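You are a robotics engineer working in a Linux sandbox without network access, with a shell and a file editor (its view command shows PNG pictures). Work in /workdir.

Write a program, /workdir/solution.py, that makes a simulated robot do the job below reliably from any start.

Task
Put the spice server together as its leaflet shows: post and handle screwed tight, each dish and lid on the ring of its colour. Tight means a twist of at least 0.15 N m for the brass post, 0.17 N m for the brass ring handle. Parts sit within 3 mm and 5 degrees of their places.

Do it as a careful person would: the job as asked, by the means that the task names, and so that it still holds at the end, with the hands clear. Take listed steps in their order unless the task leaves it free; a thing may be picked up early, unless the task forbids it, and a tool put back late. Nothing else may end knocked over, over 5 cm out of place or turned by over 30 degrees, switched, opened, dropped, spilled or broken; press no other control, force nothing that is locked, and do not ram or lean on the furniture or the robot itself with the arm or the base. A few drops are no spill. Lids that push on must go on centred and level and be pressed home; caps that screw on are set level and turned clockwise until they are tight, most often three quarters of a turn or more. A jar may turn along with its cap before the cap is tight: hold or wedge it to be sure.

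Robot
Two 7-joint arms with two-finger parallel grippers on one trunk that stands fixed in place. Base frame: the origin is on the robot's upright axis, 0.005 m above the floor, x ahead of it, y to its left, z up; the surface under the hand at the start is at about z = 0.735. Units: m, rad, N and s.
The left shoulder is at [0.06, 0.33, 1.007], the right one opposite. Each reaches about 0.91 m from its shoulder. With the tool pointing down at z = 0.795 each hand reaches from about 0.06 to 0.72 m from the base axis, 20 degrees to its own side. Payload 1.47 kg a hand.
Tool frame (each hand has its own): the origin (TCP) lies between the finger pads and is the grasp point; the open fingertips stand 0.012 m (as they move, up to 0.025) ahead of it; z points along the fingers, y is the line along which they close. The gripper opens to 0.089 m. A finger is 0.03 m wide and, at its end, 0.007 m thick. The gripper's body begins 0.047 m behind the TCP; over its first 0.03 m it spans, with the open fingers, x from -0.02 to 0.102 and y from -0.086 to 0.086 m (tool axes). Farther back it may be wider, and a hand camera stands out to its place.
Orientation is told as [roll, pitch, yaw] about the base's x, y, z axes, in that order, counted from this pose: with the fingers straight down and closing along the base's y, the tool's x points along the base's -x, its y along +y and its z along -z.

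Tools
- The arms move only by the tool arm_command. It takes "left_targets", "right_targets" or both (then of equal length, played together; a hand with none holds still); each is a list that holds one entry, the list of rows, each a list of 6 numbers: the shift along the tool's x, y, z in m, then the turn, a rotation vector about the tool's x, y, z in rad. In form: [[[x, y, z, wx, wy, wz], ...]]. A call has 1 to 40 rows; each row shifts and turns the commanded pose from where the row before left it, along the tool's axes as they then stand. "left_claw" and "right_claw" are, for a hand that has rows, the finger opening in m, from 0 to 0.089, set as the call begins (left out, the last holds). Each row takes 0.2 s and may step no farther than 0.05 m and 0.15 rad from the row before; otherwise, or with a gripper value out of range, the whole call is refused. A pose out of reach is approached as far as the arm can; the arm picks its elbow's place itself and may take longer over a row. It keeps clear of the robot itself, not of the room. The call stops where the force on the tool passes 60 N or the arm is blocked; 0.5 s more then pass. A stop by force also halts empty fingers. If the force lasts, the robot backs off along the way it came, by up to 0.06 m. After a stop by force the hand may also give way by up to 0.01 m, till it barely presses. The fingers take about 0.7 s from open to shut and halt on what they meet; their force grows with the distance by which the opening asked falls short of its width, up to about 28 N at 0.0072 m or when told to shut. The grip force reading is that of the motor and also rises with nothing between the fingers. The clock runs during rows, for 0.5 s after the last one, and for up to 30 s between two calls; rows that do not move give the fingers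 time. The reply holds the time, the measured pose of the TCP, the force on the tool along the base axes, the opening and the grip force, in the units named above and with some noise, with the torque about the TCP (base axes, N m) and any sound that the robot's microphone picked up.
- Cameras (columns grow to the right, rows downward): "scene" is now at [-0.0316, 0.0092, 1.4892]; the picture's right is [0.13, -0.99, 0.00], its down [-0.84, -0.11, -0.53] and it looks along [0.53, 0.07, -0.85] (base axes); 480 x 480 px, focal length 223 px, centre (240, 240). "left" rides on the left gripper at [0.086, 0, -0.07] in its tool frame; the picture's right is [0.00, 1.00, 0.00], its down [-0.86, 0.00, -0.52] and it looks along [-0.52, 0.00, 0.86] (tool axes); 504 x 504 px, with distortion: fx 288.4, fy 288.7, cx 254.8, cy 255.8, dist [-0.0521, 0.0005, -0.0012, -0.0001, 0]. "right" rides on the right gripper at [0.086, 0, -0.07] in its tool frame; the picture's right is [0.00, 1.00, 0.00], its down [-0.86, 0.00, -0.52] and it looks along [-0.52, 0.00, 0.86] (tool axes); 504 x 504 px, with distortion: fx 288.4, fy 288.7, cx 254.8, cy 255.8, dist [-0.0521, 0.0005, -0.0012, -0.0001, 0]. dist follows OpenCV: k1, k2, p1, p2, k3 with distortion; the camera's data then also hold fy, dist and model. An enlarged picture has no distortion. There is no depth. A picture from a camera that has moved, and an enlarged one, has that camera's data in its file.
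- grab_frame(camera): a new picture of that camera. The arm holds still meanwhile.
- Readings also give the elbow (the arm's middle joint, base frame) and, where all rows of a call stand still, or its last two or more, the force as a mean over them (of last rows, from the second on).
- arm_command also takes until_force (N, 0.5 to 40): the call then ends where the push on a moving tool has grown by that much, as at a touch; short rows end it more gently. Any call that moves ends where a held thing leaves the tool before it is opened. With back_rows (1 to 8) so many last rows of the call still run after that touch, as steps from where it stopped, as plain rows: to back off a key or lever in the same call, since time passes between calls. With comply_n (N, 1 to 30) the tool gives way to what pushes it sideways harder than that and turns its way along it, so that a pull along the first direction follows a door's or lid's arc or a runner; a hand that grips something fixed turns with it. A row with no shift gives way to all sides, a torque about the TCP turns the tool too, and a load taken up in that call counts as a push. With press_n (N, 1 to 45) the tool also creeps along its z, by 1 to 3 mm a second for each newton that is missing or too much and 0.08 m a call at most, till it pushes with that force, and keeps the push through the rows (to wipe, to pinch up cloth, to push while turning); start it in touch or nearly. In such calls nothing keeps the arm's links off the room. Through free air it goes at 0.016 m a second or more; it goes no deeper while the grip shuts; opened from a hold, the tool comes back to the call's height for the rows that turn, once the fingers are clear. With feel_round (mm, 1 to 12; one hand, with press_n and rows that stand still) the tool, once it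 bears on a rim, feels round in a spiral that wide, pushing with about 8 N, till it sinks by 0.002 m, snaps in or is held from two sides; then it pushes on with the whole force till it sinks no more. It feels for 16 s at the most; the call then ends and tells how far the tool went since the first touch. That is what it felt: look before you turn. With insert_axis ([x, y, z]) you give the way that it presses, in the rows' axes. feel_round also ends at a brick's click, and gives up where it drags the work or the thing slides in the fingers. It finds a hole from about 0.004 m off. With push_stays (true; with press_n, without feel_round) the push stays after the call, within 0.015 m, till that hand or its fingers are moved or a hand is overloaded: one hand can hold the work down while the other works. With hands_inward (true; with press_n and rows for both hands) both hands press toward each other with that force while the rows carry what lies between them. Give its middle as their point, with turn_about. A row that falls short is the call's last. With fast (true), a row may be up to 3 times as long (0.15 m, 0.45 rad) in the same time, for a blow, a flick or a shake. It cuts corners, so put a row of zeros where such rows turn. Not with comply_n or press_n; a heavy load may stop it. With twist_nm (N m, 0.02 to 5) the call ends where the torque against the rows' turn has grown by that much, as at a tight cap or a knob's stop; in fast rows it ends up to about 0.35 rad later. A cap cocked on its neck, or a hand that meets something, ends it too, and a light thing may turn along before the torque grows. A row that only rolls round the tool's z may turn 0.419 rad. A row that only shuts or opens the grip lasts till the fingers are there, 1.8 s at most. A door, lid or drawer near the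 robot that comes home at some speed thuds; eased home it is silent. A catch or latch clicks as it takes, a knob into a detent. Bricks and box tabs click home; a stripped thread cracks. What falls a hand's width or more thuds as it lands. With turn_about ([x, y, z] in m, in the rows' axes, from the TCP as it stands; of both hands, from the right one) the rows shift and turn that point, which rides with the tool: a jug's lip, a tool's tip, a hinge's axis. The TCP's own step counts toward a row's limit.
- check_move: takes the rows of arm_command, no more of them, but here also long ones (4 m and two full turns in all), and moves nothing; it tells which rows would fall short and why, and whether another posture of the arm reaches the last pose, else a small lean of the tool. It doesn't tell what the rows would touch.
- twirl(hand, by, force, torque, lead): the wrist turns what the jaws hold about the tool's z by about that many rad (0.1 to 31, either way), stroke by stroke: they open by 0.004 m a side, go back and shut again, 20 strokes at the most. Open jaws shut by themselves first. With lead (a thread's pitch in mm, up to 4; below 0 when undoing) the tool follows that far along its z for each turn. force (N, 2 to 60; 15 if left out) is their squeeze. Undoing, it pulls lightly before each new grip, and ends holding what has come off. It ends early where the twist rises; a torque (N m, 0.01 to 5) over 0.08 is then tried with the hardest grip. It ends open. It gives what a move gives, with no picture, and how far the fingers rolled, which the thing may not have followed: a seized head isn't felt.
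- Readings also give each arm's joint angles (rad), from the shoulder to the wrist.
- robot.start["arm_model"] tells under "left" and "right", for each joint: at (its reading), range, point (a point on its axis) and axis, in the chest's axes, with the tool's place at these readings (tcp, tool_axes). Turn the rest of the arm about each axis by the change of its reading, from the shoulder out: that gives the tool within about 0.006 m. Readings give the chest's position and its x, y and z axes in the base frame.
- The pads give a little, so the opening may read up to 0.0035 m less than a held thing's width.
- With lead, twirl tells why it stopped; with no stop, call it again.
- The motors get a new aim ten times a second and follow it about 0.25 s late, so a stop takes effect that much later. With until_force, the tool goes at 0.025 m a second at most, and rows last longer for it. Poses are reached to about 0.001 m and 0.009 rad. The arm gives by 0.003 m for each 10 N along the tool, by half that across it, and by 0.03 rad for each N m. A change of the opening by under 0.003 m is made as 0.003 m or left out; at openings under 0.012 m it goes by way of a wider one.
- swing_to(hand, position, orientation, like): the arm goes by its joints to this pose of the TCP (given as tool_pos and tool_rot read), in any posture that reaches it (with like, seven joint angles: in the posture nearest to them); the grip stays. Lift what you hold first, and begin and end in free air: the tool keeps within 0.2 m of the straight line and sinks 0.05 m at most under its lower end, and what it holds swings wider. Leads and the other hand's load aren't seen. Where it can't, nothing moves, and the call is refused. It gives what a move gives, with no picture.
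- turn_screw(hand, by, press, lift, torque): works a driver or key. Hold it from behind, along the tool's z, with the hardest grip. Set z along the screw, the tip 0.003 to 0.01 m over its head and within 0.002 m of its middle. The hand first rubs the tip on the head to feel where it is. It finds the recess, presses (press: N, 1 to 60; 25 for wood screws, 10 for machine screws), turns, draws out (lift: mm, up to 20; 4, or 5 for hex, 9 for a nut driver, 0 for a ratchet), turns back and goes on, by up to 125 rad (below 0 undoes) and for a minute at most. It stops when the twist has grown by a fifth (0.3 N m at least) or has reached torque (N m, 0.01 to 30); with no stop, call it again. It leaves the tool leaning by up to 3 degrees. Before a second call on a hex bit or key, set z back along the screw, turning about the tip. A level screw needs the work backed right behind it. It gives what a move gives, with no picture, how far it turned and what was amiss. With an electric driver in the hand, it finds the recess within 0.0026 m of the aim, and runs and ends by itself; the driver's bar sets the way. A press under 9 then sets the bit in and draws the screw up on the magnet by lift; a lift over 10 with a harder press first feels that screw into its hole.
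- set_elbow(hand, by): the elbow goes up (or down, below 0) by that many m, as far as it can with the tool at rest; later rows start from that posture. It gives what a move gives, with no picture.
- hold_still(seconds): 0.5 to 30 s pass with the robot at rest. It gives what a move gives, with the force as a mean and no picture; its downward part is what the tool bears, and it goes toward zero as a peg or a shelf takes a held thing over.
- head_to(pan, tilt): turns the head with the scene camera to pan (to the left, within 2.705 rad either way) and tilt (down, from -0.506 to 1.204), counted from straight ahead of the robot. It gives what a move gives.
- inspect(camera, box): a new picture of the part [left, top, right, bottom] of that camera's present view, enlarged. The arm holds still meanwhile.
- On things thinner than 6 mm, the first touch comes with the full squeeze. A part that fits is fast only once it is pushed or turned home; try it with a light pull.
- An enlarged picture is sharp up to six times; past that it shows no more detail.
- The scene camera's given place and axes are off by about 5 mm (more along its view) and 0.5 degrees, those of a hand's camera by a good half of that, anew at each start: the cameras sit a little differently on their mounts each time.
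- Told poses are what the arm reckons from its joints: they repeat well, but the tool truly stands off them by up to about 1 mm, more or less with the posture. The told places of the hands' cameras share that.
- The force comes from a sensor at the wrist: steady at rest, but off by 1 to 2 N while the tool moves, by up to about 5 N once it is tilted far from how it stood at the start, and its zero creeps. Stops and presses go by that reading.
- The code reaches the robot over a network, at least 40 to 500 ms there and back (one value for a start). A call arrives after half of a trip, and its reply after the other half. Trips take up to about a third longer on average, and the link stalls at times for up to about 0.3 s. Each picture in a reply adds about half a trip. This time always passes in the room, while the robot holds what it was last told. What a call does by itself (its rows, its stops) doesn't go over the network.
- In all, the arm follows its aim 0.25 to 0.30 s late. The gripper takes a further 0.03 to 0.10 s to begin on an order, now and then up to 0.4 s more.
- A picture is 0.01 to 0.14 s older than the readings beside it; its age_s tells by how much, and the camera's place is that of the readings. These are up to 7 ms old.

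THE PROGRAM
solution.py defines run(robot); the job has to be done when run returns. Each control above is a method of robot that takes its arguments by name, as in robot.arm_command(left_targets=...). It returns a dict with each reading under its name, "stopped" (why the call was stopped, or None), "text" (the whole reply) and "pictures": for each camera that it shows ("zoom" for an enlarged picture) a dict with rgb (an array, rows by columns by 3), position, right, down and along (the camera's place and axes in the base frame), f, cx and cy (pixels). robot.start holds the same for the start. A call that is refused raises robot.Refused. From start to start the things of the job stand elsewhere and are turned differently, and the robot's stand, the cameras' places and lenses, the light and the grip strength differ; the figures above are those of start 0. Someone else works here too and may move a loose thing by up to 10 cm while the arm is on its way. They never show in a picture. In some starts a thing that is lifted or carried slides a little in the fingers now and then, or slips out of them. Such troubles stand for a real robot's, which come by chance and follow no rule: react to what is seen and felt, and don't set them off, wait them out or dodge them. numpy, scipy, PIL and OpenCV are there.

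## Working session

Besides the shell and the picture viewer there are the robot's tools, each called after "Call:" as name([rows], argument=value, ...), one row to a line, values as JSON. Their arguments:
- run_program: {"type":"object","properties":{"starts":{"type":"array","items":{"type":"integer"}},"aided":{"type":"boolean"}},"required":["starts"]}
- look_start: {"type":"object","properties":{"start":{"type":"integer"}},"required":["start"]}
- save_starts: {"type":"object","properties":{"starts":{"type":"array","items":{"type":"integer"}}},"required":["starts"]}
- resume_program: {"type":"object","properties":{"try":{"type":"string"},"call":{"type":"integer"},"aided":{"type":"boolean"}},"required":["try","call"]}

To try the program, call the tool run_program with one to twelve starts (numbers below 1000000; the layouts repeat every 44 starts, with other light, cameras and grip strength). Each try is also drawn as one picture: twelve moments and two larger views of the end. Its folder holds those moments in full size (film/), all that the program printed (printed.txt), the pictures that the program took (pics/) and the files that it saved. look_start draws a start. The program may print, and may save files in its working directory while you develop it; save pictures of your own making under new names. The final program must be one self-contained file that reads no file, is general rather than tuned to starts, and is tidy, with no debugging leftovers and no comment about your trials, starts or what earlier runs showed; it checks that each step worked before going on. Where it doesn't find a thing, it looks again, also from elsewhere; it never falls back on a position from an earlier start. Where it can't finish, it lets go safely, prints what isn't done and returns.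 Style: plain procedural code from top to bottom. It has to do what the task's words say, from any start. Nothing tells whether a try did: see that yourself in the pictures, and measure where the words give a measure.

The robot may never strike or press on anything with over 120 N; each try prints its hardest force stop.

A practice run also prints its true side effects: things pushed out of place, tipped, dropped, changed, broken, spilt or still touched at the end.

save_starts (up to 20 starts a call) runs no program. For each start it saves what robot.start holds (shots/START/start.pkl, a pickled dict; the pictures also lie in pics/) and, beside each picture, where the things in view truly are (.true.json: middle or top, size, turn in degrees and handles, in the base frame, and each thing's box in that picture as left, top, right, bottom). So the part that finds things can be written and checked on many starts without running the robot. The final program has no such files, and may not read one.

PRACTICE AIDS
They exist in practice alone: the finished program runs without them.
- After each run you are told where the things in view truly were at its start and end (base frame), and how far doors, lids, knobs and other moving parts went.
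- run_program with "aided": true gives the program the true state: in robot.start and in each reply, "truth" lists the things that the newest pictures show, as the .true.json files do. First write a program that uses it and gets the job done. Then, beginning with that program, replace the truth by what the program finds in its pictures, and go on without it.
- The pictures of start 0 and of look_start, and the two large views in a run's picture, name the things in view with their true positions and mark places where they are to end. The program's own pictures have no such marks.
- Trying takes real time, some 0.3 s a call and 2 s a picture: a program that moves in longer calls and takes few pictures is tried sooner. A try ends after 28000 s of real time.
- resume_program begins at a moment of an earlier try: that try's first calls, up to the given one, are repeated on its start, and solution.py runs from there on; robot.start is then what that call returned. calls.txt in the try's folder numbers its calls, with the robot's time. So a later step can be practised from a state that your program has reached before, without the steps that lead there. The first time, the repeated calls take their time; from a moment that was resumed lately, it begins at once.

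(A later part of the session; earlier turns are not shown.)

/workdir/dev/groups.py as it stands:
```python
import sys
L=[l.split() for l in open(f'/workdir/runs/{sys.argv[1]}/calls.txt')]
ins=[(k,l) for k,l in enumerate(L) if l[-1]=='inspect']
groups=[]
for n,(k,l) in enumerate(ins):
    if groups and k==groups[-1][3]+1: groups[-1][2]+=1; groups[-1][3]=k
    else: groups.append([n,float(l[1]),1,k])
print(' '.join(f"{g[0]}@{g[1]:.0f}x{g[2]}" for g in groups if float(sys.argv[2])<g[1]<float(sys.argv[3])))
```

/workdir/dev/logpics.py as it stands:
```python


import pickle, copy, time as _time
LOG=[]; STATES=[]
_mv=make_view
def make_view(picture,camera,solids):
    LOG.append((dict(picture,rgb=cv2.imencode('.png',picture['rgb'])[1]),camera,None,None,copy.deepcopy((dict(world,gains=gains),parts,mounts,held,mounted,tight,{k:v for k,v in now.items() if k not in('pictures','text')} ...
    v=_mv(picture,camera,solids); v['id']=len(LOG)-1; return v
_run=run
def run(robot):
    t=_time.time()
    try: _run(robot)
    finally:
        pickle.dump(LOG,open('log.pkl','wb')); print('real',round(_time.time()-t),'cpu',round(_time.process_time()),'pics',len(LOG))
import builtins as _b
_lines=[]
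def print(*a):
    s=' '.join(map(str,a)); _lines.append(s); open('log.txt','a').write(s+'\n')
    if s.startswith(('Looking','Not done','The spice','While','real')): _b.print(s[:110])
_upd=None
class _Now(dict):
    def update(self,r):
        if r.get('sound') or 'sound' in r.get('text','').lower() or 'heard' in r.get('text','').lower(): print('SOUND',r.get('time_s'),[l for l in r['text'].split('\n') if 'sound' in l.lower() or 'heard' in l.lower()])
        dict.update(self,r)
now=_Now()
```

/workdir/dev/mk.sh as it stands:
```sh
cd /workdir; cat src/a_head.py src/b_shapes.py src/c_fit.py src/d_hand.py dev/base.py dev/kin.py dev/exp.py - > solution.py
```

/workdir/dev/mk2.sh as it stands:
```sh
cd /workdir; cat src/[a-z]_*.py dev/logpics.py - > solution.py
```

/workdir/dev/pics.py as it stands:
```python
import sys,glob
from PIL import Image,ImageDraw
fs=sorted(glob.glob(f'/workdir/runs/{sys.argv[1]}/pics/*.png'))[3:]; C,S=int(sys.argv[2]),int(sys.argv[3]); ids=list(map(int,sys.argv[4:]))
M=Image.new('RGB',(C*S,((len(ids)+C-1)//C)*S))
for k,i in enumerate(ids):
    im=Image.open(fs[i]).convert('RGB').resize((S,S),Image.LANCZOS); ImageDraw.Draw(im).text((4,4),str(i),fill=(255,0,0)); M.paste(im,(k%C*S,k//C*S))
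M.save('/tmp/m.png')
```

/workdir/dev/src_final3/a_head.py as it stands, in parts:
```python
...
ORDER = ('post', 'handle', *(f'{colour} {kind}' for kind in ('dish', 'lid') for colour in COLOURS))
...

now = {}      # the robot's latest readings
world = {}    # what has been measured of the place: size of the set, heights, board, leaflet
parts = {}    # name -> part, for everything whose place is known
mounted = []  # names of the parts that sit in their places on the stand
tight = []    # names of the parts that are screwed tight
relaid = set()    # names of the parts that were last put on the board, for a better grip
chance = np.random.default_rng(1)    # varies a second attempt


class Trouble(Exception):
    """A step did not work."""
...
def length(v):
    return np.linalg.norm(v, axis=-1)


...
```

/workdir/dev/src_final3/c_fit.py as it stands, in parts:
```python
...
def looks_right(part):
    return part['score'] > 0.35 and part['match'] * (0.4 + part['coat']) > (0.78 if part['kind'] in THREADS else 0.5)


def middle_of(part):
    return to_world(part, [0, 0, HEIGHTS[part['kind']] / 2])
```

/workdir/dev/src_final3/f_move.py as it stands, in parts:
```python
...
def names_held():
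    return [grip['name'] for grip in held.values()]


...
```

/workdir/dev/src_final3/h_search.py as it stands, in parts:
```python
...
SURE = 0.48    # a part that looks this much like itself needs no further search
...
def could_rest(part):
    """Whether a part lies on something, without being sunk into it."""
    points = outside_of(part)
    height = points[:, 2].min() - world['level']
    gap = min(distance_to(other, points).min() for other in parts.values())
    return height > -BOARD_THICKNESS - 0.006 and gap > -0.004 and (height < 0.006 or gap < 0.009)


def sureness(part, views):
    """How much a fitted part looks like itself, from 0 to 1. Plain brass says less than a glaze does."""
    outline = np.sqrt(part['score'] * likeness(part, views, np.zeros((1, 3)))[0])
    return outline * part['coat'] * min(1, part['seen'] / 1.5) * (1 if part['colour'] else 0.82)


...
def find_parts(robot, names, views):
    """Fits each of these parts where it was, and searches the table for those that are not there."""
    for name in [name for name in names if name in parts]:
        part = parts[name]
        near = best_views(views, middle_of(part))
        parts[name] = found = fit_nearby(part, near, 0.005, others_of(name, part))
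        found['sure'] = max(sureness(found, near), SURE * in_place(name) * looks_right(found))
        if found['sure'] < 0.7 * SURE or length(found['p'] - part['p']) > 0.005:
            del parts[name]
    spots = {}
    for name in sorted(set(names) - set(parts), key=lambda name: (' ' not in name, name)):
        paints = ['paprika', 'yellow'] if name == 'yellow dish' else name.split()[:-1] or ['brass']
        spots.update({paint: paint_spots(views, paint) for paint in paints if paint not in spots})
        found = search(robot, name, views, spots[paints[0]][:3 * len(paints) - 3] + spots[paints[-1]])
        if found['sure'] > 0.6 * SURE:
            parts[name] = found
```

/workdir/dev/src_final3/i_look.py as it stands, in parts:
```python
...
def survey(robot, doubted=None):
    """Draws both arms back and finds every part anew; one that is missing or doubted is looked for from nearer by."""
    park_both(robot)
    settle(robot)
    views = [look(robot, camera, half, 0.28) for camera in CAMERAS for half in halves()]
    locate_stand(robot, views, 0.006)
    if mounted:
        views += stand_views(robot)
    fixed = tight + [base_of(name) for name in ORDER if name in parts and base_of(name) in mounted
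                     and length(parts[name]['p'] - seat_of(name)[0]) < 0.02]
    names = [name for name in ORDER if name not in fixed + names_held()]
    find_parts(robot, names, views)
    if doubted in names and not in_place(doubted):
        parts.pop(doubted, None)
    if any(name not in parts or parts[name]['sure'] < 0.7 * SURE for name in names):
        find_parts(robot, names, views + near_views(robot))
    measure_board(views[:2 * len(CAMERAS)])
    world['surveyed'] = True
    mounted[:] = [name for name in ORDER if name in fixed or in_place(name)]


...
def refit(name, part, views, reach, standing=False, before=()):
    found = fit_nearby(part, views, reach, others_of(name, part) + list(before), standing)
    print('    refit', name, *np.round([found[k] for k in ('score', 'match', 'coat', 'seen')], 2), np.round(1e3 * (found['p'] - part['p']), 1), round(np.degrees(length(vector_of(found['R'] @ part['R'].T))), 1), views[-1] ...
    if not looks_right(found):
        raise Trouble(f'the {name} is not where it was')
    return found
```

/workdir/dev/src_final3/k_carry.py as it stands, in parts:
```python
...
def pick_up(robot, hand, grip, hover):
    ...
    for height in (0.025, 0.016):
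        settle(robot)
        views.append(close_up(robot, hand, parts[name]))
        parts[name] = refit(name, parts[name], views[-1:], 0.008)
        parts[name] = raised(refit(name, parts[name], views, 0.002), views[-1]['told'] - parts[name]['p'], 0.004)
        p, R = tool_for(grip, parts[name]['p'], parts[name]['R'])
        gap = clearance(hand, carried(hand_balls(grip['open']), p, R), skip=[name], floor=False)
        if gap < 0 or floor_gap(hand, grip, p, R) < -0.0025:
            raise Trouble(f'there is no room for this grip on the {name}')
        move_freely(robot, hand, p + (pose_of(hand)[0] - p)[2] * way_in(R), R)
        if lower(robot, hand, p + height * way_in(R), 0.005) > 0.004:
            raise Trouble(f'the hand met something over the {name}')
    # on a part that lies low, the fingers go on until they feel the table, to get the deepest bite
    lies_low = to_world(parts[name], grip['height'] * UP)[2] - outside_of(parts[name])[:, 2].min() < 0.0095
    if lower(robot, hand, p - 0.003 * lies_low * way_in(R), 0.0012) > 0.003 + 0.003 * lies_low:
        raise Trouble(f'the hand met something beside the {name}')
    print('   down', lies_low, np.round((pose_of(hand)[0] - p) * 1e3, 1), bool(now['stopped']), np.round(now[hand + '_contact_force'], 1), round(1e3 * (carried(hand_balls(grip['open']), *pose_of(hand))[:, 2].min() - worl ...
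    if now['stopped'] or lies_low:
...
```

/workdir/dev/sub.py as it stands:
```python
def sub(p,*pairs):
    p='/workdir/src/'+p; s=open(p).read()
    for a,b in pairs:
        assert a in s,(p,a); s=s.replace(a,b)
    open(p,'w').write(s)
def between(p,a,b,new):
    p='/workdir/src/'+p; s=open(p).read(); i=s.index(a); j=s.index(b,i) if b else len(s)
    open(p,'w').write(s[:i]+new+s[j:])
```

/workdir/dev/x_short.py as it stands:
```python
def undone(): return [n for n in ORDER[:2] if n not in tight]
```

View /tmp/ends.png

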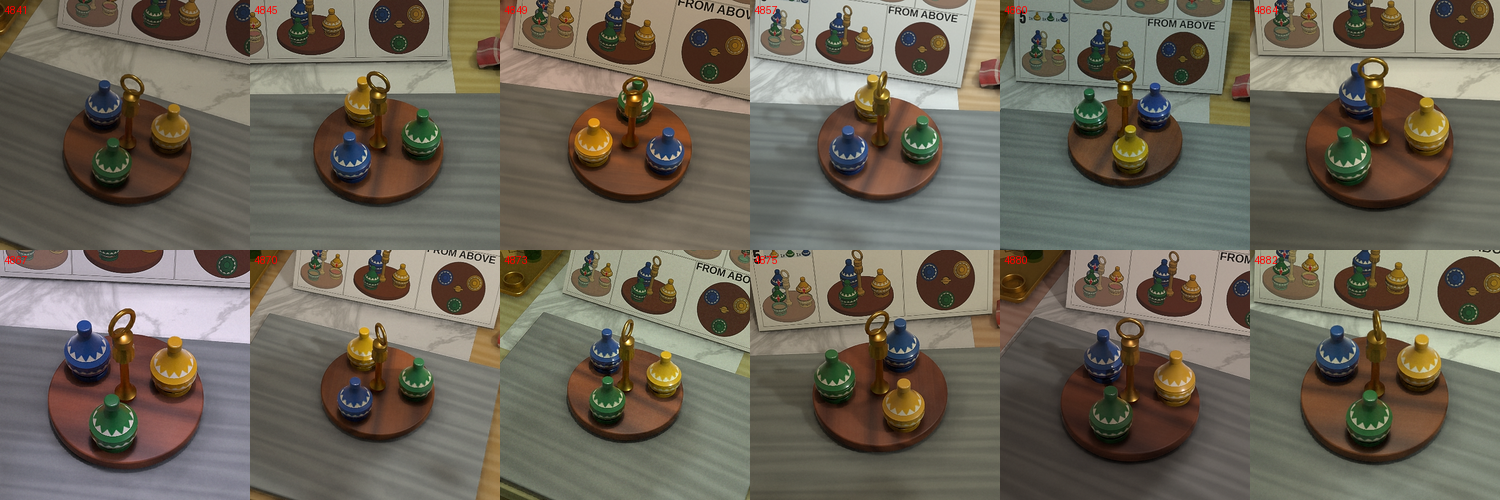

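```bash
cd /workdir && python3 dev/groups.py 049_start4870 790 1100; python3 dev/pics.py 049_start4870 5 280 91 101 124 138 139; python3 dev/groups.py 049_start4845 0 1100
```

```text
125@795x9 134@823x1 135@826x1 136@833x1 137@837x1 138@870x6 144@935x1 145@941x1 146@954x1 147@963x3 150@970x3 153@978x3 156@995x1 157@1071x3 160@1092x1
0@14x3 3@20x1 4@25x1 5@28x1 6@34x1 7@40x1 8@45x1 9@48x1 10@54x1 11@61x33 44@112x1 45@116x1 46@126x1 47@134x3 50@138x3 53@145x3 56@158x1 57@224x3 60@241x1 61@305x3 64@308x9 73@340x1 74@345x1 75@357x1 76@362x3 79@368x3 82@374x3 85@392x1 86@463x3 89@481x1 90@558x3 93@561x9 102@585x1 103@590x1 104@606x12 116@627x1 117@631x1 118@642x1 119@648x3 122@654x3 125@660x3 128@674x9 137@696x1 138@700x1 139@710x1 140@714x3 143@720x3 146@727x3 149@740x9 158@762x1 159@766x1 160@776x1 161@782x3 164@788x3 167@794x3 170@807x9 179@829x1 180@833x1 181@844x1 182@849x3 185@857x3 188@864x3 191@877x9 200@895x1 201@899x1 202@909x1 203@912x3 206@918x3 209@927x3 212@940x9 221@955x1 222@960x1 223@970x1 224@977x3 227@986x3 230@999x3 233@1014x9
```

View /tmp/m.png

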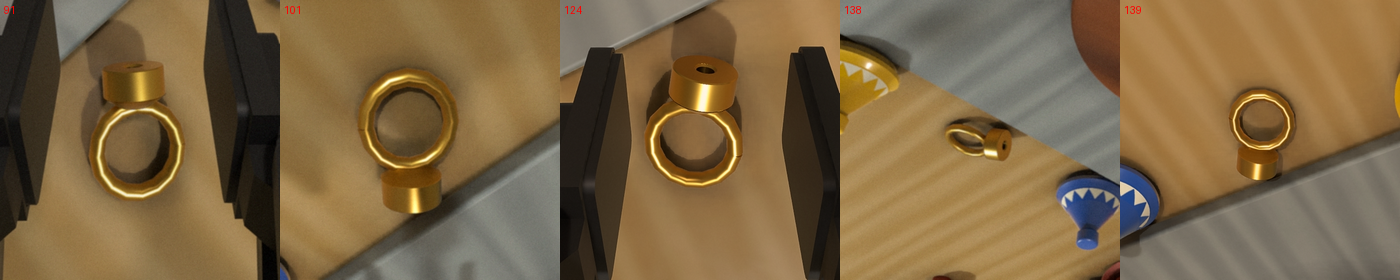

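```bash
cd /workdir && sh dev/mk2.sh < dev/x_short.py
```

```text
(no output)
```

Call:
run_program(starts=[4870,4914])

```text
start 4870: the program ran to its end; ended at 1094 s after 430 calls; force stops 0; side effects: none; picture: runs/050_start4870/film.png
truly, at the start (base frame, m): round cedar stand middle [0.535, 0.112, 0.771], turned 7.0 degrees; blue salt dish middle [0.501, 0.409, 0.757], turned -47.0 degrees; small blue cone lid middle [0.597, -0.128, 0.768], turned 160.0 degrees; green cumin dish middle [0.679, 0.394, 0.757], turned -169.0 degrees; small green cone lid middle [0.359, 0.11, 0.781], turned -106.0 degrees; yellow paprika dish middle [0.519, 0.309, 0.77], turned 97.0 degrees; small yellow cone lid middle [0.382, -0.1, 0.774], turned -147.0 degrees; brass post middle [0.333, 0.221, 0.765], turned 159.0 degrees; brass ring handle middle [0.486, -0.124, 0.75], turned -41.0 degrees; crank knob middle [0.581, -0.351, 0.757], turned -95.0 degrees; mill drawer middle [0.575, -0.446, 0.759], turned -95.0 degrees; hopper cover middle [0.686, -0.355, 0.751], turned -95.0 degrees; red napkin middle [0.723, -0.188, 0.766], its own corners [[0.778, -0.1, 0.743], [0.703, -0.156, 0.742], [0.7, -0.299, 0.742], [0.78, -0.152, 0.742]], 17% lying open; grinding ring middle [0.698, -0.457, 0.75], turned -95.0 degrees; spindle sleeve middle [0.781, -0.368, 0.762], turned -95.0 degrees; grey wooden board middle [0.484, 0.149, 0.748], turned -95.0 degrees
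truly, at the end (base frame, m): round cedar stand middle [0.531, 0.11, 0.771], turned 1.0 degrees; blue salt dish middle [0.501, 0.409, 0.757], turned -47.0 degrees; small blue cone lid middle [0.597, -0.128, 0.768], turned 160.0 degrees; green cumin dish middle [0.679, 0.394, 0.757], turned -169.0 degrees; small green cone lid middle [0.359, 0.11, 0.781], turned -106.0 degrees; yellow paprika dish middle [0.519, 0.309, 0.77], turned 97.0 degrees; small yellow cone lid middle [0.382, -0.101, 0.774], turned -147.0 degrees; brass post middle [0.531, 0.11, 0.83], turned -11.0 degrees; brass ring handle middle [0.531, 0.11, 0.899], turned 18.0 degrees; grey wooden board middle [0.484, 0.149, 0.748], turned -95.0 degrees
Looking again: there is no room for this grip on the handle.
Looking again: there is no room for this grip on the handle.
The spice server is put together.
real 1480 cpu 542 pics 171

start 4914: the program ran to its end; ended at 673 s after 329 calls; force stops 0; side effects: none; picture: runs/050_start4914/film.png
truly, at the start (base frame, m): round cedar stand middle [0.535, 0.111, 0.771], turned 7.0 degrees; blue salt dish middle [0.501, 0.409, 0.757], turned -47.0 degrees; small blue cone lid middle [0.597, -0.123, 0.771], turned 159.0 degrees; green cumin dish middle [0.68, 0.394, 0.757], turned -169.0 degrees; small green cone lid middle [0.359, 0.109, 0.781], turned -106.0 degrees; yellow paprika dish middle [0.519, 0.308, 0.77], turned 97.0 degrees; small yellow cone lid middle [0.382, -0.1, 0.774], turned -148.0 degrees; brass post middle [0.333, 0.221, 0.765], turned 158.0 degrees; brass ring handle middle [0.487, -0.123, 0.75], turned -41.0 degrees; grey wooden board middle [0.484, 0.149, 0.748], turned -95.0 degrees; crank knob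 middle [0.581, -0.351, 0.757], turned -95.0 degrees
truly, at the end (base frame, m): round cedar stand middle [0.536, 0.114, 0.771], turned 5.0 degrees; blue salt dish middle [0.501, 0.409, 0.757], turned -47.0 degrees; small blue cone lid middle [0.598, -0.123, 0.771], turned 159.0 degrees; green cumin dish middle [0.68, 0.394, 0.757], turned -169.0 degrees; small green cone lid middle [0.359, 0.11, 0.781], turned -106.0 degrees; yellow paprika dish middle [0.519, 0.309, 0.77], turned 97.0 degrees; small yellow cone lid middle [0.382, -0.101, 0.774], turned -148.0 degrees; brass post middle [0.536, 0.114, 0.83], turned -7.0 degrees; brass ring handle middle [0.536, 0.114, 0.899], turned 170.0 degrees; grey wooden board middle [0.484, 0.149, 0.748], turned -95.0 degrees
The spice server is put together.
real 879 cpu 155 pics 99
```

```bash
cd /workdir && cp dev/final_v3.py solution.py; for s in 4870 4914; do echo == $s; sed -n '/^handle/,/line up/p' runs/050_start$s/log.txt | cut -c1-130 | head -50; done
```

```text
== 4870
handle 541.7
  plan handle left 5.79 -52.0 (23, 37)
  plan handle None 2.79 None None
    refit handle 0.8 0.81 0.93 1.0 [ 0.9  0.3 -5.8] 6.8 97
    refit handle 0.8 0.81 0.93 1.0 [ 0.  -0.  -0.1] 0.1 97
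Looking again: there is no room for this grip on the handle.
survey 584.1 ss:0.00 bd:0.43 bl:0.57 gd:0.47 gl:0.76 yd:0.58 yl:0.65 hh:0.38 pp:[0.1 0.1 0.1]0.0
handle 584.1
  plan handle None inf None None
  plan handle left 3.8 78.0 (23, 37)
    refit handle 0.98 0.96 0.95 1.0 [ 0.2  0.1 -3.6] 12.1 107
    refit handle 0.99 0.97 0.95 1.0 [-0. -0.  0.] 0.0 107
Looking again: there is no room for this grip on the handle.
    closer handle [ 488. -125.  749.] 109 0.38 0.39 0.61 0.56 0.91 6.66 True 120
    closer handle [ 486. -124.  749.] 107 0.35 0.41 0.65 0.62 0.91 6.76 True 120
    closer handle [583. 149. 785.] 105 0.32 0.31 0.43 0.4 0.97 5.44 True 120
    closer handle [588. 148. 782.] 109 0.32 0.3 0.37 0.35 0.99 4.11 True 120
    closer handle [755. 462. 756.] 99 0.3 0.29 0.49 0.43 1.0 3.84 True 118
    closer handle [ 485. -122.  753.] 100 0.28 0.32 0.54 0.52 0.88 6.7 True 120
    closer handle [ 487. -124.  748.] 110 0.32 0.4 0.6 0.56 0.91 6.69 True 120
    closer handle [586. 148. 781.] 106 0.3 0.31 0.41 0.38 0.99 4.2 True 120
    closer handle [ 488. -125.  750.] 103 0.34 0.35 0.55 0.55 0.89 6.67 True 120
    closer handle [ 486. -123.  748.] 107 0.34 0.39 0.62 0.63 0.9 6.75 True 120
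    closer handle [726. 441. 758.] 121 0.21 0.25 0.37 0.38 1.0 3.73 True 118
    closer handle [721. 450. 758.] 110 0.26 0.26 0.38 0.37 1.0 3.84 True 118
survey 674.6 ss:0.00 bd:0.57 bl:0.45 gd:0.51 gl:0.68 yd:0.66 yl:0.58 hh:0.41 pp:[0.1 0.1 0.1]0.0
handle 674.6
  plan handle right 4.61 -65.0 (37, 51)
    refit handle 1.0 0.99 0.93 1.0 [ 1.   1.  -2.1] 3.2 133
    refit handle 1.0 0.99 0.93 1.0 [ 0.  0. -0.] 0.0 133
    refit handle 1.0 1.0 0.98 1.0 [ 0.  -0.2 -0.9] 0.2 134
    refit handle 1.0 0.99 0.95 2.0 [0.  0.1 0.2] 0.1 134
   down True [ 0.3 -0.3 -2.9] False [ 0.6 -0.7  0.9] -13.5
    refit handle 0.97 0.96 0.96 0.86 [ 0.2 -0.1 -0.7] 0.5 135
REFUSED right [ 0.27  0.08  0.2   2.48  1.84  0.23 -2.17] [0.55 0.26 0.   2.04 1.71 0.75 0.96]
GLIDE [9.21597196e-09] 0.3473587078459769 0.007259566853402764 0.07400927547794432
GLIDED [[-0. -0. -0.  0.  0. -0. -0.]]
ELSEWHERE right [0.24 0.27 0.35 2.04 1.66 0.67 0.95] [0.55 0.26 0.   2.04 1.71 0.75 0.96] 0.0005240208343572261
    refit stand 0.9 0.89 0.88 1.44 [0.3 0.1 0. ] 0.0 138
    base post 0.86 0.84 0.94 2.17 [0.  0.1 0. ] True
    refit handle 0.9 0.89 0.91 1.64 [ 0.6 -0.  -0. ] 1.1 138
   line up [ 0.7 -0.9 47.4] 0.5
== 4914
handle 419.0
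  plan handle left 2.68 -65.0 (37, 51)
  plan handle None -0.32 None None
    refit handle 1.0 0.99 0.95 1.0 [ 0.7  0.4 -0.4] 1.1 70
    refit handle 1.0 0.99 0.95 1.0 [-0.  0. -0.] 0.0 70
    refit handle 1.0 0.98 0.99 1.0 [-0.  -0.  -0.6] 0.2 71
    refit handle 1.0 0.99 0.97 2.0 [0. 0. 0.] 0.1 71
   down True [ 0.3  0.8 -2.4] False [ 0.2 -0.6  0.3] -13.0
    refit handle 0.98 0.97 0.97 0.86 [-0.3  0.1 -0.3] 0.2 72
    refit stand 0.88 0.89 0.85 1.18 [-0.5  0.1 -0. ] 0.1 75
    base post 0.87 0.87 0.9 1.96 [0.1 0.2 0. ] True
    refit handle 0.9 0.89 0.91 2.18 [-0.6  0.3 -0.3] 0.3 75
   line up [-0.2  0.1 46.8] 0.3
```

```bash
cd /workdir && cat > /tmp/e.py <<'E'
exec(open('dev/sub.py').read())
sub('a_head.py',("""now = {}      # the robot's latest readings
world = {}    # what has been measured of the place: size of the set, heights, board, leaflet
parts = {}    # name -> part, for everything whose place is known
mounted = []  # names of the parts that sit in their places on the stand
tight = []    # names of the parts that are screwed tight
relaid = set()    # names of the parts that were last put on the board, for a better grip
""","""now = {}          # the robot's latest readings
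world = {}        # what has been measured of the place: size of the set, heights, board, leaflet
parts = {}        # name -> part, for everything whose place is known
mounted = []      # names of the parts that sit in their places on the stand
tight = []        # names of the parts that are screwed tight
relaid = set()    # names of the parts that were last put on the board, for a better grip
just_seen = []    # names of untouched parts that a close-up has shown since the last survey
misses = []       # name and place, for each time that a close-up did not show the part that was expected
"""))
sub('i_look.py',("""    names = [name for name in ORDER if name not in fixed + names_held()]
""","""    names = [name for name in ORDER if name not in fixed + names_held() + just_seen]
    just_seen.clear()
"""),("""    if not looks_right(found):
        raise Trouble(f'the {name} is not where it was')
""","""    if not looks_right(found):
        misses.append((name, middle_of(part)))
        raise Trouble(f'the {name} is not where it was')
"""))
sub('k_carry.py',("""            raise Trouble(f'there is no room for this grip on the {name}')
""","""            just_seen.append(name)
            raise Trouble(f'there is no room for this grip on the {name}')
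"""))
E
python3 /tmp/e.py; sed -n '/^def look_closer/,/^def find_parts/p' src/h_search.py
```

```text
def look_closer(robot, name, part, views):
    """Fits a part again in enlarged pictures, which join the views."""
    middle = middle_of(part)
    if all(length(view.get('close_on', 0) - middle) > 0.02 for view in views):
        views += [dict(look(robot, camera, middle, 0.08), close_on=middle) for camera in CAMERAS]
    near = best_views(views, middle)
    end_for_end = dict(part, p=to_world(part, 90 * UP), R=part['R'] * [1, -1, -1])
    poses = [part, end_for_end] if name == 'post' else [part]
    found = max((fit_nearby(pose, near, 0.005, others_of(name, part)) for pose in poses), key=lambda one: one['match'])
    print('    closer', name, np.round(middle_of(found) * 1e3), round(np.degrees(tilt_of(found))), *np.round([part['sure'], sureness(found, near), found['score'], found['match'], found['coat'], found['seen']], 2), could_rest(found), near[-1]['id'])
    return dict(found, sure=sureness(found, near) * could_rest(found))


def search(robot, name, views, spots):
    """The best fit of a part in its seat, or at any of the spots that no other loose part takes up."""
    best = dict(sure=0.0)
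    free = [spot for spot in spots if all(distance_to(parts[key], spot) > 0.01 for key in parts if key != 'stand')]
    for tilt, spot in [(0, seat_of(name)[0]), *product(RESTS[name.split()[-1]][1], free[:10])]:
        near = best_views(views, spot)
        for guess in guesses(name, near, spot, tilt):
            found = fit(guess, near, 0.006, others_of(name, guess), tilt == 0)
            found['sure'] = sureness(found, near) * could_rest(found)
            if found['sure'] > 0.4 * SURE:
                best = max(best, look_closer(robot, name, found, views), key=lambda part: part['sure'])
        if best['sure'] > SURE:
            break
    return best


def find_parts(robot, names, views):
```

```bash
cd /workdir && cat > /tmp/e.py <<'E'
exec(open('dev/sub.py').read())
sub('h_search.py',('''    """Fits a part again in enlarged pictures, which join the views."""
''','''    """Fits a part again in enlarged pictures, which join the views. It ranks lower where it has been missed."""
'''),("""    return dict(found, sure=sureness(found, near) * could_rest(found))
""","""    sure = sureness(found, near) * could_rest(found)
    missed = sum(key == name and length(place - middle_of(found)) < 0.02 for key, place in misses)
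    return dict(found, sure=sure, rank=sure * 0.8 ** missed * (sure > 0.6 * SURE))
"""),("""    best = dict(sure=0.0)
""","""    best = dict(rank=0.0)
"""),("""key=lambda part: part['sure'])
        if best['sure'] > SURE:""","""key=lambda part: part['rank'])
        if best['rank'] > SURE:"""),("""        if found['sure'] > 0.6 * SURE:
            parts[name] = found""","""        if found['rank'] > 0:
            parts[name] = found"""))
E
python3 /tmp/e.py; grep -n "'sure'\|'rank'" src/*.py | cut -c1-150; sh dev/mk2.sh < dev/x_short.py
```

```text
src/h_search.py:129:    print('    closer', name, np.round(middle_of(found) * 1e3), round(np.degrees(tilt_of(found))), *np.round([part['sure'], surene
src/h_search.py:143:            found['sure'] = sureness(found, near) * could_rest(found)
src/h_search.py:144:            if found['sure'] > 0.4 * SURE:
src/h_search.py:145:                best = max(best, look_closer(robot, name, found, views), key=lambda part: part['rank'])
src/h_search.py:146:        if best['rank'] > SURE:
src/h_search.py:157:        found['sure'] = max(sureness(found, near), SURE * in_place(name) * looks_right(found))
src/h_search.py:158:        if found['sure'] < 0.7 * SURE or length(found['p'] - part['p']) > 0.005:
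src/h_search.py:165:        if found['rank'] > 0:
src/i_look.py:122:    if any(name not in parts or parts[name]['sure'] < 0.7 * SURE for name in names):
src/m_run.py:66:            print('survey', now['time_s'], *[f"{n[0]}{n.split()[-1][0]}:{float(p.get('sure', 0)):.2f}" for n, p in parts.items() if n 
```

Call:
run_program(starts=[4870,4958,5002,5046,4943,4987,4953,4997])

```text
start 4870: the program ran to its end; ended at 901 s after 368 calls; force stops 0; side effects: none; picture: runs/051_start4870/film.png
truly, at the start (base frame, m): round cedar stand middle [0.535, 0.112, 0.771], turned 7.0 degrees; blue salt dish middle [0.501, 0.409, 0.757], turned -47.0 degrees; small blue cone lid middle [0.597, -0.128, 0.768], turned 160.0 degrees; green cumin dish middle [0.679, 0.394, 0.757], turned -169.0 degrees; small green cone lid middle [0.359, 0.11, 0.781], turned -106.0 degrees; yellow paprika dish middle [0.519, 0.309, 0.77], turned 97.0 degrees; small yellow cone lid middle [0.382, -0.1, 0.774], turned -147.0 degrees; brass post middle [0.333, 0.221, 0.765], turned 159.0 degrees; brass ring handle middle [0.486, -0.124, 0.75], turned -41.0 degrees; crank knob middle [0.581, -0.351, 0.757], turned -95.0 degrees; mill drawer middle [0.575, -0.446, 0.759], turned -95.0 degrees; hopper cover middle [0.686, -0.355, 0.751], turned -95.0 degrees; red napkin middle [0.723, -0.188, 0.766], its own corners [[0.778, -0.1, 0.743], [0.703, -0.156, 0.742], [0.7, -0.299, 0.742], [0.78, -0.152, 0.742]], 17% lying open; grinding ring middle [0.698, -0.457, 0.75], turned -95.0 degrees; spindle sleeve middle [0.781, -0.368, 0.762], turned -95.0 degrees; grey wooden board middle [0.484, 0.149, 0.748], turned -95.0 degrees
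truly, at the end (base frame, m): round cedar stand middle [0.535, 0.112, 0.771], turned 5.0 degrees; blue salt dish middle [0.501, 0.409, 0.757], turned -47.0 degrees; small blue cone lid middle [0.597, -0.128, 0.768], turned 160.0 degrees; green cumin dish middle [0.679, 0.394, 0.757], turned -169.0 degrees; small green cone lid middle [0.359, 0.11, 0.781], turned -106.0 degrees; yellow paprika dish middle [0.519, 0.309, 0.77], turned 97.0 degrees; small yellow cone lid middle [0.382, -0.101, 0.774], turned -147.0 degrees; brass post middle [0.535, 0.112, 0.83], turned -8.0 degrees; brass ring handle middle [0.535, 0.112, 0.899], turned 35.0 degrees; grey wooden board middle [0.484, 0.149, 0.748], turned -95.0 degrees
Looking again: there is no room for this grip on the handle.
The spice server is put together.
real 1365 cpu 325 pics 133

start 4958: the program ran to its end; ended at 681 s after 325 calls; force stops 0; side effects: none; picture: runs/051_start4958/film.png
truly, at the start (base frame, m): round cedar stand middle [0.535, 0.112, 0.771], turned 7.0 degrees; blue salt dish middle [0.501, 0.409, 0.757], turned -47.0 degrees; small blue cone lid middle [0.596, -0.131, 0.768], turned 160.0 degrees; green cumin dish middle [0.68, 0.394, 0.757], turned -169.0 degrees; small green cone lid middle [0.359, 0.11, 0.781], turned -106.0 degrees; yellow paprika dish middle [0.519, 0.309, 0.77], turned 97.0 degrees; small yellow cone lid middle [0.382, -0.099, 0.774], turned -148.0 degrees; brass post middle [0.333, 0.221, 0.765], turned 160.0 degrees; brass ring handle middle [0.486, -0.124, 0.75], turned -41.0 degrees; grey wooden board middle [0.484, 0.149, 0.748], turned -95.0 degrees; crank knob middle [0.581, -0.351, 0.757], turned -95.0 degrees; red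 napkin middle [0.723, -0.188, 0.766], its own corners [[0.778, -0.1, 0.743], [0.703, -0.156, 0.742], [0.7, -0.299, 0.742], [0.78, -0.152, 0.742]], 17% lying open; mill drawer middle [0.575, -0.446, 0.759], turned -95.0 degrees; hopper cover middle [0.686, -0.355, 0.751], turned -95.0 degrees
truly, at the end (base frame, m): round cedar stand middle [0.533, 0.112, 0.771], turned 7.0 degrees; blue salt dish middle [0.501, 0.409, 0.757], turned -47.0 degrees; small blue cone lid middle [0.596, -0.131, 0.768], turned 160.0 degrees; green cumin dish middle [0.68, 0.394, 0.757], turned -169.0 degrees; small green cone lid middle [0.359, 0.11, 0.781], turned -106.0 degrees; yellow paprika dish middle [0.519, 0.309, 0.77], turned 97.0 degrees; small yellow cone lid middle [0.382, -0.1, 0.774], turned -147.0 degrees; brass post middle [0.533, 0.112, 0.83], turned -5.0 degrees; brass ring handle middle [0.533, 0.112, 0.899], turned 172.0 degrees; grey wooden board middle [0.484, 0.149, 0.748], turned -95.0 degrees
The spice server is put together.
real 913 cpu 90 pics 99

start 5002: the program ran to its end; ended at 611 s after 330 calls; force stops 0; side effects: none; picture: runs/051_start5002/film.png
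truly, at the start (base frame, m): round cedar stand middle [0.535, 0.112, 0.771], turned 7.0 degrees; blue salt dish middle [0.501, 0.409, 0.757], turned -47.0 degrees; small blue cone lid middle [0.596, -0.146, 0.768], turned 162.0 degrees; green cumin dish middle [0.68, 0.394, 0.757], turned -169.0 degrees; small green cone lid middle [0.359, 0.11, 0.781], turned -106.0 degrees; yellow paprika dish middle [0.519, 0.309, 0.77], turned 97.0 degrees; small yellow cone lid middle [0.382, -0.1, 0.774], turned -148.0 degrees; brass post middle [0.333, 0.221, 0.765], turned 161.0 degrees; brass ring handle middle [0.487, -0.123, 0.75], turned -41.0 degrees; grey wooden board middle [0.484, 0.149, 0.748], turned -95.0 degrees; crank knob middle [0.581, -0.351, 0.757], turned -95.0 degrees; mill drawer middle [0.575, -0.446, 0.759], turned -95.0 degrees
truly, at the end (base frame, m): round cedar stand middle [0.535, 0.113, 0.771], turned 6.0 degrees; blue salt dish middle [0.501, 0.409, 0.757], turned -47.0 degrees; small blue cone lid middle [0.596, -0.146, 0.768], turned 162.0 degrees; green cumin dish middle [0.68, 0.394, 0.757], turned -169.0 degrees; small green cone lid middle [0.359, 0.11, 0.781], turned -106.0 degrees; yellow paprika dish middle [0.519, 0.309, 0.77], turned 97.0 degrees; small yellow cone lid middle [0.382, -0.101, 0.774], turned -147.0 degrees; brass post middle [0.535, 0.113, 0.83], turned -5.0 degrees; brass ring handle middle [0.535, 0.113, 0.899], turned -175.0 degrees; grey wooden board middle [0.484, 0.149, 0.748], turned -95.0 degrees
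The spice server is put together.
real 891 cpu 93 pics 99

start 5046: the program ran to its end; ended at 929 s after 416 calls; force stops 0; side effects: none; picture: runs/051_start5046/film.png
truly, at the start (base frame, m): round cedar stand middle [0.535, 0.112, 0.771], turned 7.0 degrees; blue salt dish middle [0.501, 0.409, 0.757], turned -47.0 degrees; small blue cone lid middle [0.599, -0.122, 0.771], turned 160.0 degrees; green cumin dish middle [0.68, 0.394, 0.757], turned -169.0 degrees; small green cone lid middle [0.359, 0.11, 0.781], turned -106.0 degrees; yellow paprika dish middle [0.519, 0.309, 0.77], turned 97.0 degrees; small yellow cone lid middle [0.382, -0.1, 0.774], turned -147.0 degrees; brass post middle [0.332, 0.223, 0.764], turned 104.0 degrees; brass ring handle middle [0.486, -0.124, 0.75], turned -41.0 degrees; grey wooden board middle [0.484, 0.149, 0.748], turned -95.0 degrees
truly, at the end (base frame, m): round cedar stand middle [0.533, 0.113, 0.771], turned 6.0 degrees; blue salt dish middle [0.501, 0.409, 0.757], turned -47.0 degrees; small blue cone lid middle [0.599, -0.122, 0.771], turned 160.0 degrees; green cumin dish middle [0.68, 0.394, 0.757], turned -169.0 degrees; small green cone lid middle [0.359, 0.11, 0.781], turned -106.0 degrees; yellow paprika dish middle [0.519, 0.309, 0.77], turned 97.0 degrees; small yellow cone lid middle [0.382, -0.101, 0.774], turned -147.0 degrees; brass post middle [0.533, 0.113, 0.83], turned -18.0 degrees; brass ring handle middle [0.533, 0.113, 0.899], turned 35.0 degrees; grey wooden board middle [0.484, 0.149, 0.748], turned -95.0 degrees
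Looking again: the handle is not in the fingers as it should be.
Looking again: the handle is not where it was.
The spice server is put together.
real 1588 cpu 595 pics 154

start 4943: the program ran to its end; ended at 648 s after 358 calls; force stops 0; side effects: none; picture: runs/051_start4943/film.png
truly, at the start (base frame, m): round cedar stand middle [0.535, 0.127, 0.768], turned 93.0 degrees; blue salt dish middle [0.464, 0.328, 0.767], turned -77.0 degrees; small blue cone lid middle [0.706, -0.02, 0.778], turned 79.0 degrees; green cumin dish middle [0.535, 0.422, 0.76], turned 155.0 degrees; small green cone lid middle [0.375, 0.088, 0.778], turned -150.0 degrees; yellow paprika dish middle [0.617, 0.447, 0.754], turned 21.0 degrees; small yellow cone lid middle [0.607, -0.05, 0.778], turned -97.0 degrees; brass post middle [0.338, 0.256, 0.761], turned -93.0 degrees; brass ring handle middle [0.483, -0.116, 0.746], turned -118.0 degrees; grey wooden board middle [0.501, 0.153, 0.745], turned -77.0 degrees; crank knob middle [0.728, -0.279, 0.755], turned -79.0 degrees
truly, at the end (base frame, m): round cedar stand middle [0.535, 0.128, 0.768], turned 91.0 degrees; blue salt dish middle [0.465, 0.328, 0.767], turned -77.0 degrees; small blue cone lid middle [0.707, -0.02, 0.778], turned 79.0 degrees; green cumin dish middle [0.535, 0.424, 0.76], turned 155.0 degrees; small green cone lid middle [0.376, 0.089, 0.778], turned -150.0 degrees; yellow paprika dish middle [0.617, 0.447, 0.754], turned 21.0 degrees; small yellow cone lid middle [0.608, -0.049, 0.778], turned -97.0 degrees; brass post middle [0.535, 0.128, 0.829], turned -113.0 degrees; brass ring handle middle [0.535, 0.128, 0.9], turned 20.0 degrees; grey wooden board middle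 [0.501, 0.154, 0.745], turned -77.0 degrees
The spice server is put together.
real 922 cpu 93 pics 111

start 4987: the program ran to its end; ended at 827 s after 397 calls; force stops 0; side effects: none; picture: runs/051_start4987/film.png
truly, at the start (base frame, m): round cedar stand middle [0.535, 0.127, 0.768], turned 93.0 degrees; blue salt dish middle [0.464, 0.328, 0.767], turned -77.0 degrees; small blue cone lid middle [0.706, -0.02, 0.778], turned 79.0 degrees; green cumin dish middle [0.534, 0.434, 0.754], turned 146.0 degrees; small green cone lid middle [0.375, 0.088, 0.778], turned -150.0 degrees; yellow paprika dish middle [0.617, 0.447, 0.754], turned 21.0 degrees; small yellow cone lid middle [0.607, -0.05, 0.778], turned -97.0 degrees; brass post middle [0.34, 0.257, 0.761], turned -92.0 degrees; brass ring handle middle [0.484, -0.116, 0.746], turned -118.0 degrees; grey wooden board middle [0.501, 0.153, 0.745], turned -77.0 degrees; crank knob middle [0.728, -0.279, 0.755], turned -79.0 degrees
truly, at the end (base frame, m): round cedar stand middle [0.536, 0.129, 0.768], turned 90.0 degrees; blue salt dish middle [0.464, 0.328, 0.767], turned -77.0 degrees; small blue cone lid middle [0.707, -0.02, 0.778], turned 79.0 degrees; green cumin dish middle [0.534, 0.434, 0.754], turned 146.0 degrees; small green cone lid middle [0.376, 0.089, 0.778], turned -150.0 degrees; yellow paprika dish middle [0.617, 0.447, 0.754], turned 21.0 degrees; small yellow cone lid middle [0.608, -0.049, 0.778], turned -97.0 degrees; brass post middle [0.536, 0.129, 0.829], turned -92.0 degrees; brass ring handle middle [0.536, 0.129, 0.9], turned -33.0 degrees; grey wooden board middle [0.501, 0.154, 0.745], turned -77.0 degrees
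Looking again: the post is not where it was.
The spice server is put together.
real 1337 cpu 296 pics 142

start 4953: the program ran to its end; ended at 840 s after 387 calls; force stops 0; side effects: none; picture: runs/051_start4953/film.png
truly, at the start (base frame, m): round cedar stand middle [0.581, 0.074, 0.777], turned -103.0 degrees; blue salt dish middle [0.584, 0.257, 0.776], turned -103.0 degrees; small blue cone lid middle [0.663, -0.108, 0.786], turned 84.0 degrees; green cumin dish middle [0.697, 0.286, 0.776], turned 64.0 degrees; small green cone lid middle [0.533, -0.152, 0.786], turned -20.0 degrees; yellow paprika dish middle [0.474, 0.365, 0.764], turned -167.0 degrees; small yellow cone lid middle [0.418, -0.05, 0.786], turned 147.0 degrees; brass post middle [0.471, 0.145, 0.773], turned -3.0 degrees; brass ring handle middle [0.365, -0.129, 0.759], turned -102.0 degrees; grey wooden board middle [0.539, 0.084, 0.755], turned -103.0 degrees; crank knob middle [0.57, -0.423, 0.764], turned -101.0 degrees; red napkin middle [0.729, -0.277, 0.773], its own corners [[0.794, -0.196, 0.75], [0.713, -0.244, 0.749], [0.694, -0.385, 0.749], [0.79, -0.248, 0.749]], 17% lying open; mill drawer middle [0.553, -0.517, 0.766], turned -101.0 degrees
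truly, at the end (base frame, m): round cedar stand middle [0.585, 0.075, 0.777], turned -109.0 degrees; blue salt dish middle [0.585, 0.258, 0.776], turned -103.0 degrees; small blue cone lid middle [0.663, -0.107, 0.786], turned 84.0 degrees; green cumin dish middle [0.697, 0.287, 0.776], turned 64.0 degrees; small green cone lid middle [0.534, -0.151, 0.786], turned -20.0 degrees; yellow paprika dish middle [0.474, 0.365, 0.764], turned -167.0 degrees; small yellow cone lid middle [0.418, -0.049, 0.786], turned 147.0 degrees; brass post middle [0.585, 0.075, 0.833], turned 49.0 degrees; brass ring handle middle [0.585, 0.075, 0.899], turned -123.0 degrees
The spice server is put together.
real 1444 cpu 335 pics 123

start 4997: the program ran to its end; ended at 745 s after 385 calls; force stops 0; side effects: none; picture: runs/051_start4997/film.png
truly, at the start (base frame, m): round cedar stand middle [0.581, 0.074, 0.777], turned -103.0 degrees; blue salt dish middle [0.584, 0.257, 0.776], turned -103.0 degrees; small blue cone lid middle [0.663, -0.108, 0.786], turned 84.0 degrees; green cumin dish middle [0.697, 0.286, 0.776], turned 64.0 degrees; small green cone lid middle [0.533, -0.152, 0.786], turned -20.0 degrees; yellow paprika dish middle [0.474, 0.365, 0.764], turned -167.0 degrees; small yellow cone lid middle [0.418, -0.05, 0.786], turned 147.0 degrees; brass post middle [0.471, 0.146, 0.773], turned -2.0 degrees; brass ring handle middle [0.364, -0.128, 0.759], turned -101.0 degrees; grey wooden board middle [0.539, 0.084, 0.755], turned -103.0 degrees; crank knob middle [0.57, -0.423, 0.764], turned -101.0 degrees; red napkin middle [0.729, -0.277, 0.773], its own corners [[0.794, -0.196, 0.75], [0.713, -0.244, 0.749], [0.694, -0.385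, 0.749], [0.79, -0.248, 0.749]], 17% lying open; hopper cover middle [0.674, -0.439, 0.758], turned -101.0 degrees; mill drawer middle [0.553, -0.517, 0.766], turned -101.0 degrees
truly, at the end (base frame, m): round cedar stand middle [0.581, 0.075, 0.777], turned -105.0 degrees; blue salt dish middle [0.585, 0.257, 0.776], turned -103.0 degrees; small blue cone lid middle [0.663, -0.108, 0.786], turned 84.0 degrees; green cumin dish middle [0.697, 0.286, 0.776], turned 64.0 degrees; small green cone lid middle [0.534, -0.151, 0.786], turned -20.0 degrees; yellow paprika dish middle [0.474, 0.365, 0.764], turned -167.0 degrees; small yellow cone lid middle [0.418, -0.049, 0.786], turned 147.0 degrees; brass post middle [0.581, 0.075, 0.833], turned 54.0 degrees; brass ring handle middle [0.581, 0.075, 0.899], turned 48.0 degrees
The spice server is put together.
real 1052 cpu 98 pics 114
```

```bash
cd /workdir && cp dev/final_v3.py solution.py; for d in runs/051*; do echo "== $d"; grep -E "^survey" $d/log.txt | grep -oE "hh:[0-9.]+" | tr '\n' ' '; grep "closer handle" $d/log.txt | sed -E 's/ *closer handle \[ *([-0-9]+)\. +([-0-9]+)\. +([-0-9]+)\.\] [0-9]+ [0-9.]+ ([0-9.]+).*/\1,\2:\4/' | tr '\n' ' ' | cut -c1-400; echo; grep -E "plan handle [lr]|Looking" $d/log.txt | cut -c1-70; done
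```

```text
== runs/051_start4870
hh:0.42 hh:0.36 hh:0.36 350,225:0.22 485,-122:0.39 485,-122:0.39 304,234:0.22 301,233:0.21 675,-172:0.23 722,434:0.25 713,442:0.24 583,151:0.3 338,210:0.26 486,-124:0.35 485,-122:0.4 303,217:0.22 705,440:0.26 712,440:0.25 740,446:0.22 571,143:0.23 345,225:0.23 343,226:0.23 485,-123:0.42 485,-123:0.42 298,226:0.21 306,237:0.22 682,-158:0.15 681,-161:0.22 709,433:0.25 709,440:0.25 579,150:0.33 587,152:0.29 355,216:0.2 477,

  plan handle left 5.99 -52.0 (23, 37)
  plan handle right 2.91 -104.0 (23, 37)
Looking again: there is no room for this grip on the handle.
  plan handle right 4.12 -78.0 (37, 51)
== runs/051_start4943
hh:0.56 hh:0.42 hh:0.46 484,-116:0.56 484,-116:0.56 

  plan handle right 1.72 91.0 (24, 38)
  plan handle left 3.15 -65.0 (39, 53)
== runs/051_start4953
hh:0.58 hh:0.51 hh:0.55 365,-131:0.58 580,72:0.21 576,68:0.27 467,231:0.55 467,231:0.55 

  plan handle left 2.99 -26.0 (47, 61)
  plan handle right 3.64 -65.0 (36, 50)
== runs/051_start4958
hh:0.64 hh:0.52 348,227:0.23 486,-123:0.63 486,-123:0.64 

  plan handle left 2.75 -65.0 (37, 51)
== runs/051_start4987
hh:0.45 hh:0.40 hh:0.42 hh:0.39 312,257:0.22 486,-116:0.45 486,-116:0.45 497,185:0.36 733,519:0.21 736,527:0.27 352,252:0.23 312,257:0.22 486,-116:0.45 486,-116:0.45 497,185:0.36 498,184:0.33 722,587:0.22 358,272:0.2 486,-116:0.45 486,-116:0.45 495,186:0.32 731,532:0.22 725,591:0.31 727,597:0.27 718,566:0.27 722,570:0.28 

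Looking again: the post is not where it was.
  plan handle right 1.72 91.0 (24, 38)
  plan handle left 3.21 -52.0 (39, 53)
== runs/051_start4997
hh:0.64 hh:0.59 hh:0.76 364,-129:0.64 364,-129:0.64 466,233:0.76 466,233:0.76 

  plan handle left 2.73 -39.0 (47, 61)
  plan handle left 4.65 -65.0 (36, 50)
== runs/051_start5002
hh:0.48 hh:0.37 344,228:0.23 487,-123:0.48 487,-123:0.48 

  plan handle left 2.85 -65.0 (38, 52)
== runs/051_start5046
hh:0.37 hh:0.38 hh:0.35 hh:0.45 352,227:0.23 484,-122:0.36 484,-122:0.36 302,233:0.19 305,241:0.22 347,211:0.24 484,-122:0.36 489,-117:0.28 301,221:0.22 302,217:0.2 713,439:0.23 367,229:0.2 484,-122:0.37 486,-117:0.29 298,232:0.23 305,239:0.23 716,434:0.3 722,449:0.26 476,-128:0.27 477,-128:0.25 485,-127:0.36 485,-127:0.36 597,147:0.28 485,-127:0.31 485,-126:0.31 485,-125:0.28 487,-127:0.3 680,-155:0.16 724,444:0.28 722,451:0.26

  plan handle left 3.81 78.0 (37, 51)
Looking again: the handle is not in the fingers as it should be.
  plan handle left 3.84 78.0 (37, 51)
Looking again: the handle is not where it was.
  plan handle right 4.93 -78.0 (37, 51)
```

```bash
cd /workdir; sed -n '/^handle/,/line up/p' runs/051_start5046/log.txt | grep -v closer | cut -c1-170 | head -40; grep -B6 "Looking" runs/051_start4987/log.txt | cut -c1-130
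```

```text
handle 456.9
  plan handle left 3.81 78.0 (37, 51)
  plan handle None 0.81 None None
    refit handle 0.63 0.63 0.91 1.0 [ 0.1  0.8 -2.3] 31.8 82
    refit handle 0.77 0.76 0.95 1.0 [-2.  -1.6  2. ] 20.6 82
    refit handle 0.79 0.76 0.96 1.0 [ 0.8  0.8 -1.6] 2.4 83
    refit handle 0.78 0.77 0.93 2.0 [0.2 0.2 0.3] 1.1 83
   down True [ 0.1 -1.6 -0.7] True [-0.1  0.4  0.6] -13.0
    width 0.0127 0.03743331392751632 joints allow a turn about the tool's z of: [2.269, -4.887]
chest position: [-0.0, -0.0001, 1.0071]
chest axes: [[1.0, 0.0, 0.0001], [0.0, 1.0, 0.0], [-0.0001, 0.0, 1.0]]
head pan, tilt: [0.222, 0.939]
Looking again: the handle is not in the fingers as it should be.
survey 510.2 ss:0.00 bd:0.44 bl:0.57 gd:0.50 gl:0.75 yd:0.57 yl:0.62 hh:0.35 pp:[ 0. -0.  0.]0.2
handle 510.2
  plan handle left 3.84 78.0 (37, 51)
  plan handle None 0.84 None None
    refit handle 0.63 0.6 0.92 1.0 [ 3.6  2.8 -3.3] 18.1 93
    refit handle 0.62 0.6 0.91 1.0 [ 0.1  0.1 -0.1] 0.5 93
Looking again: the handle is not where it was.
survey 669.2 ss:0.00 bd:0.41 bl:0.53 gd:0.53 gl:0.64 yd:0.52 yl:0.58 hh:0.45 pp:[ 0. -0.  0.]0.2
handle 669.2
  plan handle right 4.93 -78.0 (37, 51)
  plan handle None 1.93 None None
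    refit handle 0.99 0.98 0.91 1.0 [ 0.3  0.4 -0.8] 0.5 122
    refit handle 0.99 0.97 0.91 1.0 [-0.  0. -0.] 0.0 122
    refit handle 0.99 0.97 0.92 1.0 [-0.2 -0.2 -0.8] 0.2 123
    refit handle 0.99 0.98 0.92 2.0 [ 0.1  0.1 -0. ] 0.1 123
   down True [ 0.3  0.7 -1.7] True [ 0.3 -1.1  0.4] -12.7
    refit handle 0.98 0.98 0.98 0.87 [-0.4 -0.4 -0.7] 1.2 124
REFUSED right [ 0.48  0.08  0.05  2.55  0.86  0.08 -1.17] [ 0.44  0.15  0.01  2.23  1.12  0.7  -0.01]
GLIDE [2.69882984e-09] 0.005488583820585271 0.0040787134842099485 0.038618579533162646
GLIDED [[-0.01 -0.    0.02 -0.   -0.01 -0.    0.01]]
    refit stand 0.83 0.84 0.89 1.45 [-0.3  0.3 -0. ] 0.0 127
    base post 0.79 0.78 0.93 2.17 [ 0.6 -0.1  0. ] True
    refit handle 0.92 0.89 0.91 1.82 [ 0.1 -1.1 -0.9] 0.5 127
   line up [ 0.7 -1.  46. ] 0.3
    closer post [340. 257. 762.] 84 0.69 0.68 0.97 0.97 0.94 2.84 True 19
survey 62.4 ss:0.00 bd:0.60 bl:0.56 gd:0.49 gl:0.70 yd:0.47 yl:0.73 hh:0.45 pp:0.68
post 62.4
  plan post left 1.47 78.0 (26, 40)
  plan post None -1.53 None None
    refit post 0.07 0.08 0.02 1.0 [2.9 0.5 2. ] 1.0 59
Looking again: the post is not where it was.
```

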